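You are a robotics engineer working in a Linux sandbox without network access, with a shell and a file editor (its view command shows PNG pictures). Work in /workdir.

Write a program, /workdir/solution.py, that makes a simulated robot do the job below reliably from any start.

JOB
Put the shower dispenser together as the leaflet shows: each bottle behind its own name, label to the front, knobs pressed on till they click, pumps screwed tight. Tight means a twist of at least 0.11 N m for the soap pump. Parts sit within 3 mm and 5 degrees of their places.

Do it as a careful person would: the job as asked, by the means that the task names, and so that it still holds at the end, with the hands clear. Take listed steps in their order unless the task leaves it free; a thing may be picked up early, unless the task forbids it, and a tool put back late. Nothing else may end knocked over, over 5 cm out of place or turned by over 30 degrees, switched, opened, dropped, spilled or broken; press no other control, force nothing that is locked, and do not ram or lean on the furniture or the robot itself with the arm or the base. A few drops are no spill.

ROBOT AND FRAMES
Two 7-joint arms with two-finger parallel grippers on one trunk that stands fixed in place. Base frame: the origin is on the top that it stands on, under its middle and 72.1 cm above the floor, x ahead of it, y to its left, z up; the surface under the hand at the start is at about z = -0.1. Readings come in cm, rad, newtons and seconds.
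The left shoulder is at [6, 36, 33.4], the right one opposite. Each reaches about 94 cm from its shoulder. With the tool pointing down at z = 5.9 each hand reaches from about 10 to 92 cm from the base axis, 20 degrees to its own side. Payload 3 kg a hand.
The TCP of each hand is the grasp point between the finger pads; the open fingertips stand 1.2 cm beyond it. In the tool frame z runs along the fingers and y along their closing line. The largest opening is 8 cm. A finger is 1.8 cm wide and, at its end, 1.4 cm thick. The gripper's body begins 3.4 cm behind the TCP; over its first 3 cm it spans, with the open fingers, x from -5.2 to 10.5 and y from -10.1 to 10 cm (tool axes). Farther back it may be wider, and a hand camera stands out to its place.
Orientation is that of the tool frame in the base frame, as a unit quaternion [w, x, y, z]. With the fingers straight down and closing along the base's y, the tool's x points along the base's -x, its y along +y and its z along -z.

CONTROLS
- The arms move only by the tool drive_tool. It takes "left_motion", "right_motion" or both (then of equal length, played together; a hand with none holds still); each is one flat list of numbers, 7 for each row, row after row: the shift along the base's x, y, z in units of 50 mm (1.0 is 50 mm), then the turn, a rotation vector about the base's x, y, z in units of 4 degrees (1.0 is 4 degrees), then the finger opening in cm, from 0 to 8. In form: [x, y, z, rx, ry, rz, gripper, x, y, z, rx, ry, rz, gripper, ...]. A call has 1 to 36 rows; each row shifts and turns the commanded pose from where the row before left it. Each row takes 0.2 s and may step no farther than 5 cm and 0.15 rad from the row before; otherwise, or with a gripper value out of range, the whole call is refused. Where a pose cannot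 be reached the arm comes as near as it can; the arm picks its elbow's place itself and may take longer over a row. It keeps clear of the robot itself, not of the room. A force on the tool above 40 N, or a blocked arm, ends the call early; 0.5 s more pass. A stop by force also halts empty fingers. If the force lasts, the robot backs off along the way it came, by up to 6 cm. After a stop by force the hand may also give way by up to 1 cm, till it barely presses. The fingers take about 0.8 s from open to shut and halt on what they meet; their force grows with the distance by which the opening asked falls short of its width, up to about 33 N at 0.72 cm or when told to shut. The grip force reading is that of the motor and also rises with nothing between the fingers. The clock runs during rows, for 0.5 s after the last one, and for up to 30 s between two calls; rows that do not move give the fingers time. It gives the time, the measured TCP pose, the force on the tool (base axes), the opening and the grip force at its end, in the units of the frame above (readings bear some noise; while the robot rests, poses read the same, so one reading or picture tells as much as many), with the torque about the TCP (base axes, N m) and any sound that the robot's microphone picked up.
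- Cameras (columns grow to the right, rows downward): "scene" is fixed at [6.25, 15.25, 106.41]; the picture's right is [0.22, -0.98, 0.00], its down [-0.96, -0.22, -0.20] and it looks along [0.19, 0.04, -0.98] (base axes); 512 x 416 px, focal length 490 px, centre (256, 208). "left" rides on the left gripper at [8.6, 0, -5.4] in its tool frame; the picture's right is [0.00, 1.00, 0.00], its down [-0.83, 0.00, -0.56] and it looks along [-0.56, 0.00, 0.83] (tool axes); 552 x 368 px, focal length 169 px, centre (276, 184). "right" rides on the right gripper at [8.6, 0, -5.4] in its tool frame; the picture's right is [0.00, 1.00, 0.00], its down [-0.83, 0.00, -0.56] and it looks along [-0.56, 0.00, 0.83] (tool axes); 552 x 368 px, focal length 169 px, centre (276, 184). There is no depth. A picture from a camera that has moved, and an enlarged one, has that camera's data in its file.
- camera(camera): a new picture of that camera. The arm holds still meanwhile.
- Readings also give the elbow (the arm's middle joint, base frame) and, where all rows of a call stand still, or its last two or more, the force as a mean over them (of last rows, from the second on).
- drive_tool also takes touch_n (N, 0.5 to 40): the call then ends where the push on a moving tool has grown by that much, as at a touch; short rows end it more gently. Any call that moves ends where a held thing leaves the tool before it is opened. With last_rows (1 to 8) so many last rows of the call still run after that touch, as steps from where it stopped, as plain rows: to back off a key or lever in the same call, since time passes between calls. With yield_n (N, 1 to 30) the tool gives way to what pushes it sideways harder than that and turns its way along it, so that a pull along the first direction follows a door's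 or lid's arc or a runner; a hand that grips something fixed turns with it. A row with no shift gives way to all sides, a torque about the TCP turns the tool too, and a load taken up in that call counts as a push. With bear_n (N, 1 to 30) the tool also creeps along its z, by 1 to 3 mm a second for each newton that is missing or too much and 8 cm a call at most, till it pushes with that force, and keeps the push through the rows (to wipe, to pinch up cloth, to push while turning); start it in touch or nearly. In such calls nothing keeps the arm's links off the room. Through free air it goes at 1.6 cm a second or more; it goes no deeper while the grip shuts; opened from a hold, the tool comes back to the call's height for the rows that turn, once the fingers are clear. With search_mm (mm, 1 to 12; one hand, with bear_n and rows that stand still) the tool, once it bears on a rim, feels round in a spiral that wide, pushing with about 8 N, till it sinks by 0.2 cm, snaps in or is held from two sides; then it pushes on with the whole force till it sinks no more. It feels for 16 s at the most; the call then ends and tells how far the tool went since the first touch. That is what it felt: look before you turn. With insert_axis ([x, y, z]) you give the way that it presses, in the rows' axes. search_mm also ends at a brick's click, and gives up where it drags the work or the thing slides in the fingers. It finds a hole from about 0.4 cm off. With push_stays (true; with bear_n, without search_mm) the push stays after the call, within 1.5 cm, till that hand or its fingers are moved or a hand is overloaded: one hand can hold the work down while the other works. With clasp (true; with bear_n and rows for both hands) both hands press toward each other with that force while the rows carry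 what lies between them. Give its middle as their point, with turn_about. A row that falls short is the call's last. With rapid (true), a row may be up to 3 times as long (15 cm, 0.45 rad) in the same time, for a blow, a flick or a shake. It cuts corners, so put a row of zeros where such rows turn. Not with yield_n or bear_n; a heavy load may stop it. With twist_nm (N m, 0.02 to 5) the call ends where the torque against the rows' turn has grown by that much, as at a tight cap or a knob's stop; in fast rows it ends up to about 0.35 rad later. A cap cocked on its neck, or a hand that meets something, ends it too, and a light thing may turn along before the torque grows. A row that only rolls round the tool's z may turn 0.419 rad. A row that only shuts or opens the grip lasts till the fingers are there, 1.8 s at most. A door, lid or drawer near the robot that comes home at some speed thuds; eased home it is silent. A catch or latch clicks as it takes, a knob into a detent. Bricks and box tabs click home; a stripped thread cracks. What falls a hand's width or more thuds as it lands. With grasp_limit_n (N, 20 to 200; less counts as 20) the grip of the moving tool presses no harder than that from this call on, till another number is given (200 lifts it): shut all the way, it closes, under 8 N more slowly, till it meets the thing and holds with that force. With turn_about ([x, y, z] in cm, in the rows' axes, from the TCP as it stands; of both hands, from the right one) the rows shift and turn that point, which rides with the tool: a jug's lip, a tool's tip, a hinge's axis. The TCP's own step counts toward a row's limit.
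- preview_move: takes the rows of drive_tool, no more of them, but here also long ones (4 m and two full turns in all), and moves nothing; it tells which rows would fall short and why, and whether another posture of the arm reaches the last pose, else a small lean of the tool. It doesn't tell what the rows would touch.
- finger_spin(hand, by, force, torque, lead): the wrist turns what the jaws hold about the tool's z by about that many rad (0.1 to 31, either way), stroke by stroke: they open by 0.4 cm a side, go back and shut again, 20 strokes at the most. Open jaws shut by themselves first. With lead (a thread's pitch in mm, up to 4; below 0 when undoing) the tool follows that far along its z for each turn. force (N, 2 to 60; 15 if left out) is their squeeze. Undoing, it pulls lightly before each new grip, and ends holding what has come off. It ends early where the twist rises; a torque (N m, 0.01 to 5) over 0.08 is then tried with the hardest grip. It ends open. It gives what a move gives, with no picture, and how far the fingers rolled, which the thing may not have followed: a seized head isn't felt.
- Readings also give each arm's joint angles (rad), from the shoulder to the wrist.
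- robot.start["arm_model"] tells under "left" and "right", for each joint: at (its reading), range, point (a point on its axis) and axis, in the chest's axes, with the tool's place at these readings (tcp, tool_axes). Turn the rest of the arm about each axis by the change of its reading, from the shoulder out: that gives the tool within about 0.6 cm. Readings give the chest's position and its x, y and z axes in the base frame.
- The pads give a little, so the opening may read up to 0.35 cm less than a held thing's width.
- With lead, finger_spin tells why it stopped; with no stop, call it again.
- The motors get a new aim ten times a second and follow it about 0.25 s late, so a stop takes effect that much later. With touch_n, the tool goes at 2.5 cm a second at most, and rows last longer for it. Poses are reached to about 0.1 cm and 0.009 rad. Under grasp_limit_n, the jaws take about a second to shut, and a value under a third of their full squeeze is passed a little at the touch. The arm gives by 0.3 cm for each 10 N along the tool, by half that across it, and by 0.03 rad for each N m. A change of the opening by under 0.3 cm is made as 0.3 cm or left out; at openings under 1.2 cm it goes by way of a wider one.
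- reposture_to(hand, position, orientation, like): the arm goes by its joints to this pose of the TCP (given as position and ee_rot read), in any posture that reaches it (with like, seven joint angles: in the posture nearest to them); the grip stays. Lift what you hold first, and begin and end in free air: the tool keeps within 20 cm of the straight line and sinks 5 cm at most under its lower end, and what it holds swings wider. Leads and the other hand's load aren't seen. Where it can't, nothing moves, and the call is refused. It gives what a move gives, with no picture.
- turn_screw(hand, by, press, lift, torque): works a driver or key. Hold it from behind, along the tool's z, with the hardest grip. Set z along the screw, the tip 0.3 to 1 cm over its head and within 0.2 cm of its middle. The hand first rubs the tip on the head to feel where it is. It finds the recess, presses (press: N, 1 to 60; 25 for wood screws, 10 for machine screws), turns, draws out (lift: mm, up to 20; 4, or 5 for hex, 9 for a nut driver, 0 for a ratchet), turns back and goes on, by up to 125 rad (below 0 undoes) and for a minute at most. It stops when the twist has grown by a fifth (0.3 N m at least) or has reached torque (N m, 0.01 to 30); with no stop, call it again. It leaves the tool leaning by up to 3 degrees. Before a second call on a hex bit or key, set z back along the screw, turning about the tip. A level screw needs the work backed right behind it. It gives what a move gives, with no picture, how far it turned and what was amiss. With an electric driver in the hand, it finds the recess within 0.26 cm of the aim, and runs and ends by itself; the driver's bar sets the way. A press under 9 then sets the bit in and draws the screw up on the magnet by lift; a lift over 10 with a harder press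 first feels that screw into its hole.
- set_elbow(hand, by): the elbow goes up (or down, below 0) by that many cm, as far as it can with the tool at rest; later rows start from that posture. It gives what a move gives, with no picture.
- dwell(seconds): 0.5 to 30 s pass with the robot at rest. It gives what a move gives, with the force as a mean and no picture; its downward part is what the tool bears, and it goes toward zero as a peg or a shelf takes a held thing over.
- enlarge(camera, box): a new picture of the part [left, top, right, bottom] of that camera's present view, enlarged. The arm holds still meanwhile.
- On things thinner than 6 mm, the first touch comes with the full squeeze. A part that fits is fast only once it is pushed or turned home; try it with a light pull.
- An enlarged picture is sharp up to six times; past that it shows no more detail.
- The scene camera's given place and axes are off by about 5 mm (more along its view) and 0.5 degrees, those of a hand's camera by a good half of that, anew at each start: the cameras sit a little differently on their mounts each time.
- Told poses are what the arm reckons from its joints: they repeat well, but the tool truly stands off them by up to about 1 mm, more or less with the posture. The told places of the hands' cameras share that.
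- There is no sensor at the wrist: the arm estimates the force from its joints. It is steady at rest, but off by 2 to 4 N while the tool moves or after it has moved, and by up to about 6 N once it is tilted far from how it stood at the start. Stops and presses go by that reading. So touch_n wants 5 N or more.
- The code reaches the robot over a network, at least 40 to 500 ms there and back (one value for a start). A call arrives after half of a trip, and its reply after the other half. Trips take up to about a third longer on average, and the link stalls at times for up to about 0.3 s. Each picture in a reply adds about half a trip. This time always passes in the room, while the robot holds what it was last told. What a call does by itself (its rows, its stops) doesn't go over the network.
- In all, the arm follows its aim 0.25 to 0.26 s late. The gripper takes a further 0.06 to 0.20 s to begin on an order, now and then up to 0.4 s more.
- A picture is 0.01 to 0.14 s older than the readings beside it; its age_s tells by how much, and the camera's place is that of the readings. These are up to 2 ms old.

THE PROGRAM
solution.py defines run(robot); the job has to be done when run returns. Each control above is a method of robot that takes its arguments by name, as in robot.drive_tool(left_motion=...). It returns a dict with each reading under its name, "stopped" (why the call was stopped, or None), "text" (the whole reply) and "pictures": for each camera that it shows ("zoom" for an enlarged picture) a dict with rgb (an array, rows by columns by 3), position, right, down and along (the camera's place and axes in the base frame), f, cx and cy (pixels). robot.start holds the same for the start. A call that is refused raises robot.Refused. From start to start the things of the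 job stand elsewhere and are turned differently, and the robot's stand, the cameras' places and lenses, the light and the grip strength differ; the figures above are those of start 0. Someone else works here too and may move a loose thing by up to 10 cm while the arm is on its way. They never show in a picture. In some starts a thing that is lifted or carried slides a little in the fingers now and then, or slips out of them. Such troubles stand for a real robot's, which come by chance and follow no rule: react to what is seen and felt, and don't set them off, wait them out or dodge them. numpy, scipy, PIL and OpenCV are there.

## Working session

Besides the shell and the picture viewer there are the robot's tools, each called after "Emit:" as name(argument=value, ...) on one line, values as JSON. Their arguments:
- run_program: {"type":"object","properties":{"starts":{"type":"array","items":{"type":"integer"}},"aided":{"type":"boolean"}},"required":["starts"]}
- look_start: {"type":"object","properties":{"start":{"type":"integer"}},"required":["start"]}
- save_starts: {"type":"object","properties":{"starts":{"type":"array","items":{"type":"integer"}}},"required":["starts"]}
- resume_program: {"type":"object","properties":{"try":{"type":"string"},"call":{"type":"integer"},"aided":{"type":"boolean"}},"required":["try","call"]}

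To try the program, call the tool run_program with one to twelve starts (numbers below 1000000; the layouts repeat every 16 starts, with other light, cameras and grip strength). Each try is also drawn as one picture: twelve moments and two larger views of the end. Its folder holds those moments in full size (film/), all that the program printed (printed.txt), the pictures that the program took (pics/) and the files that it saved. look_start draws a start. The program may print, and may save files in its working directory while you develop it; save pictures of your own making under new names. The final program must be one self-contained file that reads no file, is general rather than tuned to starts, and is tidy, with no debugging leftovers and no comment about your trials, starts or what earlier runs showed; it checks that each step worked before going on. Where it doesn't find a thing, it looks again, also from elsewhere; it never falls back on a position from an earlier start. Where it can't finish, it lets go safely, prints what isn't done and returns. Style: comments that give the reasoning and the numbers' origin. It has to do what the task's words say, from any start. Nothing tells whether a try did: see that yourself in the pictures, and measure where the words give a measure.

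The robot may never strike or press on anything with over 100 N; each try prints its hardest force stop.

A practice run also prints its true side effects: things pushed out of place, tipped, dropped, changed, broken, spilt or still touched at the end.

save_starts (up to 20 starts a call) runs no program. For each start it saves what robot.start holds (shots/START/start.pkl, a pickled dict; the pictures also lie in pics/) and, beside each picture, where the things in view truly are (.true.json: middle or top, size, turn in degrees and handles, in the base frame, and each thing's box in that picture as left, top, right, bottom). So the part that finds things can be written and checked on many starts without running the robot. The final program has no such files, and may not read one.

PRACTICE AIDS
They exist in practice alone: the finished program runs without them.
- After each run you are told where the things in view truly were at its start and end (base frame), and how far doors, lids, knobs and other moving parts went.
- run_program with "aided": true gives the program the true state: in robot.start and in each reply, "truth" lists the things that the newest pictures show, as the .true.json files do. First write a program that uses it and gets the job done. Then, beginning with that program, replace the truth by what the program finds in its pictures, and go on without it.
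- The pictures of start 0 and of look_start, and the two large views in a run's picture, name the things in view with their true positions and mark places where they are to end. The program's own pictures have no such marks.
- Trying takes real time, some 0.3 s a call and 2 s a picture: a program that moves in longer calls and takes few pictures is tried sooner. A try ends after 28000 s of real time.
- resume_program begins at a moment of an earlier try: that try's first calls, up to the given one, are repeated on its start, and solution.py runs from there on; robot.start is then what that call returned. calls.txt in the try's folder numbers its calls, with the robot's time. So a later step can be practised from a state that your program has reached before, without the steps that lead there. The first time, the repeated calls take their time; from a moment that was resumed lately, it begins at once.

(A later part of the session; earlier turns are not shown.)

```bash
cd /workdir && wc -l src/*.py dev/*.py && cat dev/build.sh dev/hook.py dev/r1.py dev/ed.py
```

```text
   152 src/10_basics.py
    61 src/20_parts.py
   160 src/30_edges.py
    95 src/40_arm.py
   105 src/45_room.py
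   193 src/50_find.py
    72 src/55_kit.py
   389 src/60_body.py
   153 src/70_eyes.py
   163 src/75_survey.py
   141 src/78_handle.py
    21 src/80_job.py
    44 dev/ba.py
    58 dev/base.py
    22 dev/col.py
    72 dev/dims.py
     9 dev/ed.py
    19 dev/fake.py
    44 dev/hook.py
    23 dev/lib.py
    40 dev/meas.py
    12 dev/mont.py
    26 dev/plan.py
     4 dev/r1.py
    12 dev/r2.py
    17 dev/room.py
    20 dev/t1.py
    12 dev/t2.py
    13 dev/t3.py
    10 dev/t4.py
    10 dev/t5.py
     9 dev/t6.py
    10 dev/tab.py
  2191 total
#!/bin/bash
# usage: dev/build.sh [dev run file]   (no argument: the final program, #DEV lines stripped)
cd /workdir
if [ -z "$1" ]; then cat src/*.py | grep -v '#DEV$' > solution.py; else cat src/*.py dev/hook.py "$@" > solution.py; fi
python -m py_compile solution.py && wc -l solution.py
# ---- development hooks (never in the final file)
import pickle, time, sys
np.set_printoptions(precision=2,suppress=True,linewidth=200)
def dump(name,obj): pickle.dump(obj,open(name,'wb'))
def raw(v): return dict(rgb=v.rgb,f=v.f,cx=v.centre[0]+.5,cy=v.centre[1]+.5,position=v.told[:3,3],right=v.told[:3,0],down=v.told[:3,1],along=v.told[:3,2],camera=v.camera,opening=v.opening,robot=np.packbits(v.robot),cal=v.mount_error.copy())
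def P(T): return 'None' if T is None else f"[{T[0,3]:.2f} {T[1,3]:.2f} {T[2,3]:.2f} yaw {np.degrees(heading(T)):.1f} tilt {np.degrees(tilt(T)):.1f}]"
class Proxy:
    """counts calls; keeps the first start on resume"""
    def __init__(s,robot,start=None,n=0):
        s._r=robot; s.start=start or robot.start; s.Refused=robot.Refused; s.n=n; s.log=open('trace.txt','w')
    def __getattr__(s,k):
        def f(**a):
            s.n+=1
            try: r=getattr(s._r,k)(**a)
            except s.Refused as e:
                print(s.n,k,'REFUSED',e,{x:np.round(v,2).tolist() if isinstance(v,list) else v for x,v in a.items() if 'motion' not in x},file=s.log,flush=True); raise
            h=a.get('hand') or ('left' if 'left_motion' in a else 'right')
            b={x:(np.round(np.reshape(v,(-1,7)).sum(0)[:6]*[5,5,5,4,4,4],2).tolist(),len(v)//7,v[-1]) if 'motion' in x else np.round(v,2).tolist() if isinstance(v,list) else v for x,v in a.items() if x not in('like','orientation')}
            rest=' | '.join(l for l in r['text'].split('\n') if not l.startswith(('left_','right_','chest','t:','truth')))[:400] if k not in('camera','enlarge') else ''
            print(s.n,r.get('t'),k,b,'->',r.get(h+'_position'),'F',r.get(h+'_ft_force'),'M',r.get(h+'_ft_torque'),'w',r.get(h+'_gripper_width'),r.get(h+'_grasp_force'),rest,file=s.log,flush=True)
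            return r
        return f
def checkpoint(j,name):
    ts=j.room.things
    dump(f'ck_{name}.pkl',dict(n=j.robot.n,start={k:v for k,v in j.robot.start.items() if k!='truth'},cal=j.eyes.mount_error,asked=j.body.asked,readings={k:v for k,v in j.body.readings.items() if k not in('pictures','truth')},
        things=[{k:([ts.index(b) for b in v] if k=='bearers' else v) for k,v in vars(t).items() if k in('pose','seats','fitted','bearers','seat','facing')} for t in ts],
        room={k:v for k,v in vars(j.room).items() if k!='things'},load={h:l and (ts.index(l[0]),l[1]) for h,l in j.body.load.items()}))
    print('checkpoint',name,'call',j.robot.n)
def restore(robot,path):
    c=pickle.load(open(path,'rb'));j=Job(Proxy(robot,c['start'],c['n']));ts=j.room.things
    for t,d in zip(ts,c['things']):
        for k,v in d.items(): setattr(t,k,[ts[i] for i in v] if k=='bearers' else v)
    vars(j.room).update(c['room']);j.body.asked=c['asked'];j.body.readings.update(c['readings']);j.body.readings.update(robot.start)
    for h in HANDS:
        j.eyes.mount_error[h][:]=c['cal'][h];l=c['load'][h];j.body.load[h]=l and (ts[l[0]],l[1])
    return j
_n=[0]
def show(v,placed,tag):
    im=v.rgb.copy()
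    for sh,T in placed:
        s=Sighting(v,sh,lambda x:inverse(v.pose)@T);s.search(None,0)
        if len(s.points)==0: continue
        for p,q in zip(s.start,s.pull(s.moved(None),max(1,.025*s.px_per_cm))[1]): cv2.circle(im,tuple((p*8).astype(int)),7,(0,255,0) if q>.4 else (0,80,255),-1,cv2.LINE_AA,3)
    _n[0]+=1;cv2.imwrite(f'v{_n[0]:03d}_{tag}.jpg',im[...,::-1])
def run(robot):
    j=Job(Proxy(robot));t0=time.time();j.survey.begin();checkpoint(j,'a');print(time.time()-t0,time.process_time())
    for k,p in enumerate(j.kit.parts[:5]):
        h,seat=j.put(p);j.handling.release(h);p.seat=seat;j.kit.move_caddy(j.kit.caddy.pose);j.body.rise(h);checkpoint(j,k);print(time.time()-t0,time.process_time())
def sub(f,a,b,n=1):
    import glob
    f=glob.glob(f'/workdir/src/{f}*')[0] if f[0].isdigit() else f
    s=open(f).read(); assert a in s,(f,a); open(f,'w').write(s.replace(a,b) if n==0 else s.replace(a,b,n))
def cut(f,a,b,new):
    """replace from a up to (not including) b; b=None: to the end"""
    import glob
    f=glob.glob(f'/workdir/src/{f}*')[0]
    s=open(f).read(); i=s.index(a); k=len(s) if b is None else s.index(b,i+1); open(f,'w').write(s[:i]+new+s[k:])
```

```bash
cd /workdir && cat src/10_basics.py src/20_parts.py
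```

```text
import itertools

import cv2
import numpy as np
from scipy import ndimage
from scipy.sparse.csgraph import dijkstra
from scipy.spatial import ConvexHull
from scipy.spatial.transform import Rotation

# ---------------------------------------------------------------------------
# Poses: 4 x 4 matrices, in cm
# ---------------------------------------------------------------------------

HANDS = ("left", "right")
UP = np.array([0.0, 0.0, 1.0])
rad = np.radians


def turn(vector):
    return cv2.Rodrigues(np.asarray(vector, float))[0]


def turn_vector(matrix):
    return Rotation.from_matrix(matrix).as_rotvec()


def frame(place=(0, 0, 0), axes=np.eye(3)):
    pose = np.eye(4)
    pose[:3, :3], pose[:3, 3] = axes, place
    return pose


def shift(x=0.0, y=0.0, z=0.0):
    return frame((x, y, z))


def spin(x=0.0, y=0.0, z=0.0):
    return frame(axes=turn((x, y, z)))


def nudge(six):
    return frame(six[:3], turn(six[3:]))


def inverse(pose):
    return frame(-pose[:3, :3].T @ pose[:3, 3], pose[:3, :3].T)


def apply(pose, points):
    return np.asarray(points, float) @ pose[:3, :3].T + pose[:3, 3]


def unit(vector):
    return vector / np.maximum(np.linalg.norm(vector, axis=-1, keepdims=True), 1e-9)


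def wrap(angle, period=2 * np.pi):
    return (angle + period / 2) % period - period / 2


def heading(pose):
    return np.arctan2(pose[1, 0], pose[0, 0])


def tilt(pose):
    return np.arccos(np.clip(pose[2, 2], -1, 1))


def apart(one, other):
    return np.linalg.norm(one[:3, 3] - other[:3, 3])


def angle_between(one, other):
    return np.linalg.norm(turn_vector(one[:3, :3] @ other[:3, :3].T))


# ---------------------------------------------------------------------------
# Shapes: unions of convex solids, each given by its corners
# ---------------------------------------------------------------------------

def box(x0, x1, y0, y1, z0, z1):
    return np.array(list(itertools.product((x0, x1), (y0, y1), (z0, z1))), float)


def lathe(profile, x=0.0, y=0.0, sides=28):
    """A round solid, from (radius, height) pairs."""
    angles = np.arange(sides) * 2 * np.pi / sides
    return np.array([(x + r * np.cos(a), y + r * np.sin(a), z) for r, z in profile for a in angles])


def rounded(half_x, half_y, radius, profile):
    """A block with round corners, from (inset, height) pairs."""
    points = []
    for quarter, (sx, sy) in enumerate(((1, 1), (-1, 1), (-1, -1), (1, -1))):
        for a in (quarter + np.linspace(0, 1, 4)) * np.pi / 2:
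            points += [(sx * (half_x - radius) + (radius - inset) * np.cos(a),
                        sy * (half_y - radius) + (radius - inset) * np.sin(a), z) for inset, z in profile]
    return np.array(points)


class Shape:
    """Knows which of its edges show from a given place, and what it hides."""

    def __init__(self, solids, spacing=0.4):
        self.solids = solids
        self.corners = np.vstack(solids)
        self.middle = (self.corners.min(0) + self.corners.max(0)) / 2
        self.radius = np.linalg.norm(self.corners - self.middle, axis=1).max()
        self.planes, ends, shares, faces, weights = [], [], [], [], []
        first = 0
        for solid in solids:
            hull = ConvexHull(solid)
            self.planes.append(np.unique(hull.equations.round(5), axis=0).astype(np.float32))
            for i, (triangle, beside) in enumerate(zip(hull.simplices, hull.neighbors)):
                for k, j in enumerate(beside):
                    normals = hull.equations[[i, j], :3]
                    if j < i or normals[0] @ normals[1] > 0.99999:
                        continue
                    a, b = np.delete(triangle, k)
                    length = np.linalg.norm(solid[a] - solid[b])
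                    count = max(1, round(length / spacing))
                    ends += [(first + a, first + b)] * count
                    shares += list((np.arange(count) + 0.5) / count)
                    faces += [normals] * count
                    weights += [length / count / spacing] * count
            first += len(solid)
        self.ends, self.shares = np.array(ends), np.array(shares)[:, None]
        a, b = self.corners[self.ends.T]
        self.points, self.tangents = a + (b - a) * self.shares, unit(b - a)
        self.faces, self.weights = np.array(faces), np.array(weights)
        self.sharp = np.sum(self.faces[:, 0] * self.faces[:, 1], 1) < 0.5

    def hides(self, eye, points, skin=0.012):
        """Which sight lines from the eye to the points pass through the shape, deeper than skin."""
        hidden = np.zeros(len(points), bool)
        rays = (points - eye).astype(np.float32)
        for planes in self.planes:
            outside = (planes[:, :3] @ eye + planes[:, 3] + skin).astype(np.float32)
            rate = rays @ planes[:, :3].T + np.float32(1e-9)
            crossing = -outside / rate
            enter = np.where(rate < 0, crossing, 0).max(1, initial=0)
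            leave = np.where(rate > 0, crossing, 1).min(1, initial=1)
            hidden |= enter < leave
        return hidden

    def edges_from(self, eye):
        """Indices of the edge points on an outline or on a sharp crease."""
        facing = np.einsum("nkj,nj->nk", self.faces, eye - self.points) > 0
        shown = np.flatnonzero((facing[:, 0] != facing[:, 1]) | (facing.all(1) & self.sharp))
        return shown[~self.hides(eye, self.points[shown])]


# ---------------------------------------------------------------------------
# The parts. Sizes (cm) are measured from calibrated close-up pictures.
# A part's origin is under its middle, x runs along it and -y is its front.
# ---------------------------------------------------------------------------

FLOOR = 0.6                 # the caddy's base plate
ROW_Y = 2.25                # the line of pockets and posts
PITCH = 6.8                 # from pocket to pocket
POST_X = 10.8
SHOULDER = 9.6              # of posts and seated bottles: the bar lies on it
BAR_THICK = 0.8
BAR_REST = 0.9              # height of the wooden rest that the bar comes on
BOTTLE_HIGH = 11.9
DISH_Y = -2.85
RACK_HIGH = 9.4             # the pumps' collars stand on the rack's top
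PUMP_TOP = 4.5              # above the collar's lower rim, which is the pump's origin
TUBE = 8.8                  # below it

CADDY = Shape([
    box(-12, 12, -5.55, 5.55, 0, 0.55),
    box(-9.8, 9.8, -0.77, -0.43, 0.3, 4.1),
    box(-9.8, 9.8, 4.95, 5.25, 0.3, 4.75),
    box(-9.7, 9.7, -5.15, -4.95, 0.3, 1.0),
    *[solid for s in (1, -1) for solid in (
        box(s * 2.7, s * 4.1, -0.5, 5.0, 0.3, 3.45),
        box(s * 9.5, s * 9.79, -0.5, 5.0, 0.3, 3.45),
        box(s * 9.5, s * 9.69, -5.0, -0.6, 0.3, 1.0),
        lathe([(0.6, 0.3), (0.6, SHOULDER)], s * POST_X, ROW_Y, 20),
        lathe([(0.4, 9), (0.4, 11.65), (0.26, 11.95)], s * POST_X, ROW_Y, 20))]], 0.5)
# Openings are drawn as thin lids, which gives their rims as edges.
DISH = Shape([rounded(9.4, 2.0, 0.5, [(0.2, 0), (0, 0.4), (0, 1.4), (0.1, 1.5)]),
              rounded(9.08, 1.68, 0.2, [(0, 1.45), (0, 1.501)])])
BOTTLE = Shape([rounded(2.6, 2.6, 0.5, [(0.49, 0), (0.25, 0.07), (0.07, 0.25), (0, 0.5),
                                        (0, 8.5), (0.07, 8.75), (0.25, 8.93), (0.49, 9)]),
                lathe([(1.2, 8.5), (1.2, 11.8), (1.1, BOTTLE_HIGH)]),
                lathe([(0.89, 11.85), (0.89, BOTTLE_HIGH + 0.001)])], 0.25)
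BAR = Shape([box(-12, 12, -2, 2, 0, BAR_THICK),
             *[lathe([(r, 0.75), (r, BAR_THICK + 0.001)], x)
               for x, r in ((-POST_X, 0.46), (-PITCH, 1.29), (0, 1.29), (PITCH, 1.29), (POST_X, 0.46))]])
KNOB = Shape([lathe([(0.95, 0), (0.95, 1.55), (0.8, 1.83), (0.4, 2.0)])], 0.12)
PUMP = Shape([lathe([(1.6, 0), (1.6, 1.8), (1.42, 2.1)]),
              lathe([(0.44, 1), (0.44, 3.6)]),
              lathe([(1.15, 3.3), (1.15, 4.4), (1.06, PUMP_TOP)]),
              box(-0.39, 0.39, -3.58, -0.5, 3.75, 4.3),
              lathe([(0.25, -TUBE), (0.25, 1)], sides=12)], 0.2)
RACK = Shape([box(-10.5, 10.5, -2.1, 2.1, 8.5, RACK_HIGH),
              box(-10.49, -9.5, -2.09, 2.09, 0, 9), box(9.5, 10.49, -2.09, 2.09, 0, 9)], 0.6)
LEAFLET_SHEET = Shape([box(-21, 21, 0, 0.2, 0, 30.4)], 30)
LEAFLET_LEAN = shift(0, -9.65, 0.15) @ spin(x=rad(-30))
LEAFLET = Shape([apply(LEAFLET_LEAN, LEAFLET_SHEET.corners)], 1.5)

# One finger, from its pad's face (y = 0) outward, in tool axes: dark pad, metal tip, shank.
FINGER = Shape([np.array([(s * x, y, z) for s in (1, -1) for x, y, z in corners]) for corners in (
    ((0.88, 0, -0.54), (1.09, 0.83, -0.71), (0.88, 0, 0.8), (0.7, 0, 1.11), (0.4, 0, 1.21),
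     (1.09, 0.83, 0.74), (0.85, 0.83, 1.0)),
    ((1.08, 0.8, -0.7), (1.08, 1.29, -0.7), (1.08, 0.8, 0.74), (1.08, 1.29, 0.64), (0.85, 1.25, 0.95)),
    ((1.07, 0.69, -0.72), (1.07, 1.43, -0.72), (1.07, 1.85, -2.6), (1.07, 2.6, -2.6),
     (1.07, 1.85, -3.7), (1.07, 2.6, -3.7)))], 0.08)
PALM = Shape([box(-2.2, 2.2, -30, 30, -9, -3.55)], 9)
```

```bash
cd /workdir && cat src/30_edges.py src/40_arm.py
```

```text
# ---------------------------------------------------------------------------
# Pictures, and fitting shapes to their edges
# ---------------------------------------------------------------------------

# The hand camera's given place in the tool frame (columns: right, down, along).
MOUNT = frame((8.62, 0.02, -5.355), Rotation.from_matrix(
    [[-0.0016, -0.8268, -0.5625], [1.0, -0.0016, -0.0005], [-0.0005, -0.5625, 0.8268]]).as_matrix())


class View:
    """A picture with its camera. mount_error is that camera's live calibration (6 numbers)."""

    def __init__(self, picture, camera, mount_error, opening=None):
        self.rgb = np.ascontiguousarray(picture["rgb"][..., :3], np.uint8)
        self.f = picture["f"]
        self.centre = np.array([picture["cx"], picture["cy"]]) - 0.5      # as array indices
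        self.size = np.array(self.rgb.shape[1::-1])
        axes = np.array([picture["right"], picture["down"], picture["along"]], float).T
        self.told = frame(picture["position"], Rotation.from_matrix(axes).as_matrix())
        self.camera, self.mount_error, self.opening = camera, mount_error, opening
        self.tool = self.told @ inverse(MOUNT)
        self._smooth = {}

    @property
    def pose(self):
        return self.told @ nudge(self.mount_error)

    def pixels(self, in_camera):
        return in_camera[..., :2] / np.maximum(in_camera[..., 2:], 0.1) * self.f + self.centre

    def project(self, points):
        return self.pixels(apply(inverse(self.pose), points))

    def contains(self, pixels, margin=2):
        return np.all((pixels >= margin) & (pixels <= self.size - 1 - margin), -1)

    def rays(self, pixels):
        flat = (np.asarray(pixels, float) - self.centre) / self.f
        return np.concatenate([flat, np.ones_like(flat[..., :1])], -1) @ self.pose[:3, :3].T

    def on_level(self, pixels, z):
        """Where the sight lines of these pixels meet a level plane."""
        rays, eye = self.rays(pixels), self.pose[:3, 3]
        return eye + rays * (z - eye[2]) / np.minimum(rays[..., 2:], -1e-3)

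    def smooth(self, blur):
        """Log colours, so that an edge is as strong in shade as in light."""
        if blur not in self._smooth:
            self._smooth[blur] = cv2.GaussianBlur(np.log(self.rgb + np.float32(40)), (0, 0), blur)
        return self._smooth[blur]

    def fingers(self):
        half = shift(y=self.opening / 2)
        return [(FINGER, self.tool @ half), (FINGER, self.tool @ spin(z=np.pi) @ half)]

    def shows(self, points, screens=(), own_hand=True):
        """Which points are in the picture and behind none of the (shape, pose) screens."""
        shown = self.contains(self.project(points)) & (apply(inverse(self.pose), points)[:, 2] > 1)
        if self.opening is not None:
            screens = [*screens, (PALM, self.tool), *(self.fingers() if own_hand else [])]
        for shape, pose in screens:
            back = inverse(pose)
            shown[shown] = ~shape.hides(apply(back, self.pose[:3, 3]), apply(back, points[shown]), -0.06)
        return shown


def sample(image, pixels):
    grid = np.asarray(pixels, np.float32)
    flat = grid.reshape(-1, grid.shape[-2], 2)
    values = cv2.remap(image, flat, None, cv2.INTER_LINEAR, borderMode=cv2.BORDER_REPLICATE)
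    return values.reshape(grid.shape[:-1] + image.shape[2:])


class Sighting:
    """One shape in one picture. locate(x) gives its pose in the camera for the unknowns x."""

    STEPS = 9           # samples to each side of an expected edge
    FAINT = 0.035       # log colour change per sample at which an edge counts half

    def __init__(self, view, shape, locate, screens=(), weight=1.0):
        self.view, self.shape, self.locate, self.screens, self.weight = view, shape, locate, screens, weight

    def search(self, x, reach):
        """Collect the strongest colour edges within reach (cm) across each expected edge."""
        view, shape, pose = self.view, self.shape, self.locate(x)
        shown = shape.edges_from(inverse(pose)[:3, 3])
        shown = shown[view.shows(apply(view.pose @ pose, shape.points[shown]), self.screens, shape is not FINGER)]
        self.shown, self.points = shown, shape.points[shown]
        if not len(shown):
            return
        seen = apply(pose, self.points)
        self.start = view.pixels(seen)
        run = view.pixels(apply(pose, self.points + 0.01 * shape.tangents[shown])) - self.start
        self.px_per_cm = view.f / np.median(seen[:, 2])
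        # An edge seen end on tells little.
        self.worth = shape.weights[shown] * np.minimum(1, np.linalg.norm(run, axis=1) / (0.01 * self.px_per_cm))
        along = unit(run)
        self.across = along[:, ::-1] * (1, -1)
        self.step = float(np.clip(np.round(reach * self.px_per_cm / self.STEPS), 1, 12))
        offsets = np.arange(-self.STEPS - 2, self.STEPS + 3) * self.step
        line = self.start[:, None] + offsets[:, None] * self.across[:, None]
        image = view.smooth(0.3 + 0.5 * self.step)
        colours = np.mean([sample(image, line + k * self.step * along[:, None]) for k in (-2, -0.7, 0.7, 2)], 0)
        change = np.linalg.norm(colours[:, 2:] - colours[:, :-2], axis=2) / 2
        change *= view.contains(line[:, 1:-1], 1)
        before, here, after = change[:, :-2], change[:, 1:-1], change[:, 2:]
        peaks = np.where((here > before) & (here >= after), here, 0)
        places = offsets[2:-2] + self.step * (before - after) / np.minimum(2 * (before + after - 2 * here), -1e-9)
        best = np.argsort(-peaks, 1)[:, :4]
        peaks = np.take_along_axis(peaks, best, 1)
        self.found = np.where(peaks > 0, np.take_along_axis(places, best, 1), 0)
        # Faint edges count less, and so do those beside a much stronger one.
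        self.strength = peaks ** 2 / (peaks ** 2 + self.FAINT ** 2) * peaks / (peaks[:, :1] + 1e-9)

    def moved(self, x):
        return np.sum((self.view.pixels(apply(self.locate(x), self.points)) - self.start) * self.across, 1)

    def pull(self, now, width):
        """For each point: how far off its likely edge is (px), and how sure that match is."""
        gaps = self.found - now[:, None]
        match = self.strength * np.exp(-0.5 * (gaps / width) ** 2)
        total = match.sum(1)
        return (match * gaps).sum(1) / (total + 1e-9), total / (total + 0.15)

    def support(self, x):
        """The share of the expected edges that the picture really has."""
        self.search(x, 0)
        if len(self.points) < 8:
            return 0.0
        sure = self.pull(self.moved(x), max(1.0, 0.025 * self.px_per_cm))[1]
        return float(np.average(sure, weights=self.worth))


def fit(sightings, spread, reaches=(0.8, 0.3, 0.0), x=None):
    """Unknowns (prior: 0 +- spread) that lay the shapes on the edges, searched coarse to fine."""
    spread = np.asarray(spread, float)
    x = np.zeros(len(spread)) if x is None else x.copy()
    free = np.flatnonzero(spread > 0)
    for reach in reaches:
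        linear = []
        for s in sightings:
            s.search(x, reach)
            if len(s.points):
                slopes = [s.moved(x + 1e-4 * (np.arange(len(x)) == k)) / 1e-4 for k in free]
                linear.append((s, np.array(slopes).T))
        change = np.zeros(len(free))
        for width in (5, 4, 3, 2.5, 2, 1.5, 1.5) if reach else (3, 2, 1.5, 1.2, 1.2):
            normal = np.diag(spread[free] ** -2.0)
            slope = -normal @ (x[free] + change)
            for s, jacobian in linear:
                gap, sure = s.pull(jacobian @ change, width * s.step)
                # Neighbouring points err together, so each is trusted to two samples only.
                weight = s.weight * s.worth * sure / (2.0 * s.step) ** 2
                normal = normal + jacobian.T @ (jacobian * weight[:, None])
                slope = slope + jacobian.T @ (weight * gap)
            change += np.linalg.solve(normal, slope)
        x[free] += change
    return x


# ---------------------------------------------------------------------------
# Arm kinematics
# ---------------------------------------------------------------------------

class Arm:
    """The joint chain given in the start's arm model. All methods take many postures at once."""

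    def __init__(self, start, hand):
        model = start["arm_model"][hand]
        chest = frame(start["chest position"], np.array(start["chest axes"], float).T)
        self.at = np.array(model["at"])
        self.low, self.high = np.array(model["range"]).T
        self.points = apply(chest, model["point"])
        self.axes = unit(np.array(model["axis"]) @ chest[:3, :3].T)
        self.tool = chest @ frame(model["tcp"], Rotation.from_matrix(np.array(model["tool_axes"]).T).as_matrix())
        self.shoulder = self.points[0]
        self.roll_sign = np.sign(self.axes[6] @ self.tool[:3, 2])
        self.cross = np.array([np.cross(np.eye(3), axis) for axis in self.axes])
        self.ball_links = ARM_BALLS[:, 0].astype(int)
        upright = self.chain(np.zeros(7))[0]
        self.ball_centres = np.array([apply(inverse(upright[link]), self.shoulder + ball[1:4])
                                      for link, ball in zip(self.ball_links, ARM_BALLS)])

    def chain(self, joints):
        """How each link has moved from the model's posture: (postures, 7, 4, 4)."""
        angles = (np.atleast_2d(joints) - self.at)[..., None, None]
        turns = np.eye(3) + np.sin(angles) * self.cross + (1 - np.cos(angles)) * (self.cross @ self.cross)
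        links = np.zeros(turns.shape[:2] + (4, 4))
        links[..., :3, :3], links[..., 3, 3] = turns, 1
        links[..., :3, 3] = self.points - (turns @ self.points[..., None])[..., 0]
        for k in range(1, 7):
            links[:, k] = links[:, k - 1] @ links[:, k]
        return links

    def tool_pose(self, joints):
        return self.chain(joints)[:, 6] @ self.tool

    def balls(self, joints):
        links = self.chain(joints)[:, self.ball_links]
        return (links[..., :3, :3] @ self.ball_centres[..., None])[..., 0] + links[..., :3, 3], ARM_BALLS[:, 4]

    def joint_lines(self, links):
        turns = links[..., :3, :3]
        return (turns @ self.points[..., None])[..., 0] + links[..., :3, 3], (turns @ self.axes[..., None])[..., 0]

    def solve(self, goals, seeds, rounds=40, spare=0.04):
        """Damped least squares from each seed: the postures, and which of them reach their goal."""
        joints = np.array(seeds, float)
        goals = np.broadcast_to(goals, (len(joints), 4, 4))
        todo = np.arange(len(joints))
        for _ in range(rounds):
            links = self.chain(joints[todo])
            tool = links[:, 6] @ self.tool
            # A radian counts as much as 20 cm.
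            error = np.hstack([(goals[todo, :3, 3] - tool[:, :3, 3]) / 20,
                               turn_vector(goals[todo, :3, :3] @ tool[:, :3, :3].transpose(0, 2, 1))])
            size = np.linalg.norm(error, axis=1)
            points, axes = self.joint_lines(links)
            slopes = np.concatenate([np.cross(axes, tool[:, None, :3, 3] - points) / 20, axes], 2)
            free = np.ones((len(todo), 7, 1))
            for _ in range(2):      # the second pass leaves out the joints that ran into a limit
                used = slopes * free
                damping = (0.0005 + 0.03 * np.minimum(size, 1))[:, None, None] * np.eye(6)
                step = (used @ np.linalg.solve(used.transpose(0, 2, 1) @ used + damping, error[..., None]))[..., 0]
                aim = joints[todo] + step / np.maximum(1, np.abs(step).max(1, keepdims=True) / 0.5)
                free[((aim < self.low + spare) & (joints[todo] < self.low + spare + 0.01))
                     | ((aim > self.high - spare) & (joints[todo] > self.high - spare - 0.01))] = 0
            going = size > 5e-4
            todo = todo[going]
            joints[todo] = np.clip(aim[going], self.low + spare, self.high - spare)
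            if not len(todo):
                break
        return joints, ~np.isin(np.arange(len(joints)), todo)

    def seeds(self, goal, extra, random):
        """First guesses: elbow up and swung by various amounts, and for hard places some random ones."""
        out = goal[:3, 3] - 20 * goal[:3, 2] - self.shoulder
        bearing = np.arctan2(out[1], out[0]) * self.axes[0, 2]
        lean, bend = (np.interp(np.hypot(*out[:2]), (25, 80), ends) for ends in ((-0.7, 0.9), (2.9, 1.1)))
        seeds = [(bearing + swing, lean, -swing, bend, 0, 1.1, 0) for swing in (0, 0.6, -0.6, 1.3, -1.3)]
        seeds += [(bearing + 0.3 * side, 0.3, 0, 2.8, 2 * side, 0.1, 0) for side in (1, -1) if extra]
        seeds = np.vstack([seeds, random.uniform((bearing - 2, -1.5, -2.5, bend, -2.7, -0.3, 0),
                                                 (bearing + 2, 1.5, 2.5, bend, 2.7, 2, 0), (extra, 7))])
        across = goal[:3, 0] @ self.tool_pose(seeds)[:, :3, :2]
        middle = (self.low[6] + self.high[6]) / 2
        seeds[:, 6] = middle + wrap(self.roll_sign * np.arctan2(across[:, 1], across[:, 0]) - middle)
        return np.clip(seeds, self.low + 0.1, self.high - 0.1)

    def awkwardness(self, joints):
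        """A cost that grows near the joints' limits, near full stretch and with a twisted arm."""
        spare = np.minimum(joints - self.low, self.high - joints)
        return (25 * np.sum(np.maximum(0.3 - spare, 0) ** 2, -1) + 8 * np.maximum(1.2 - joints[..., 3], 0) ** 2
                + 0.25 * joints[..., 2] ** 2 + 0.5 * joints[..., 4] ** 2)
```

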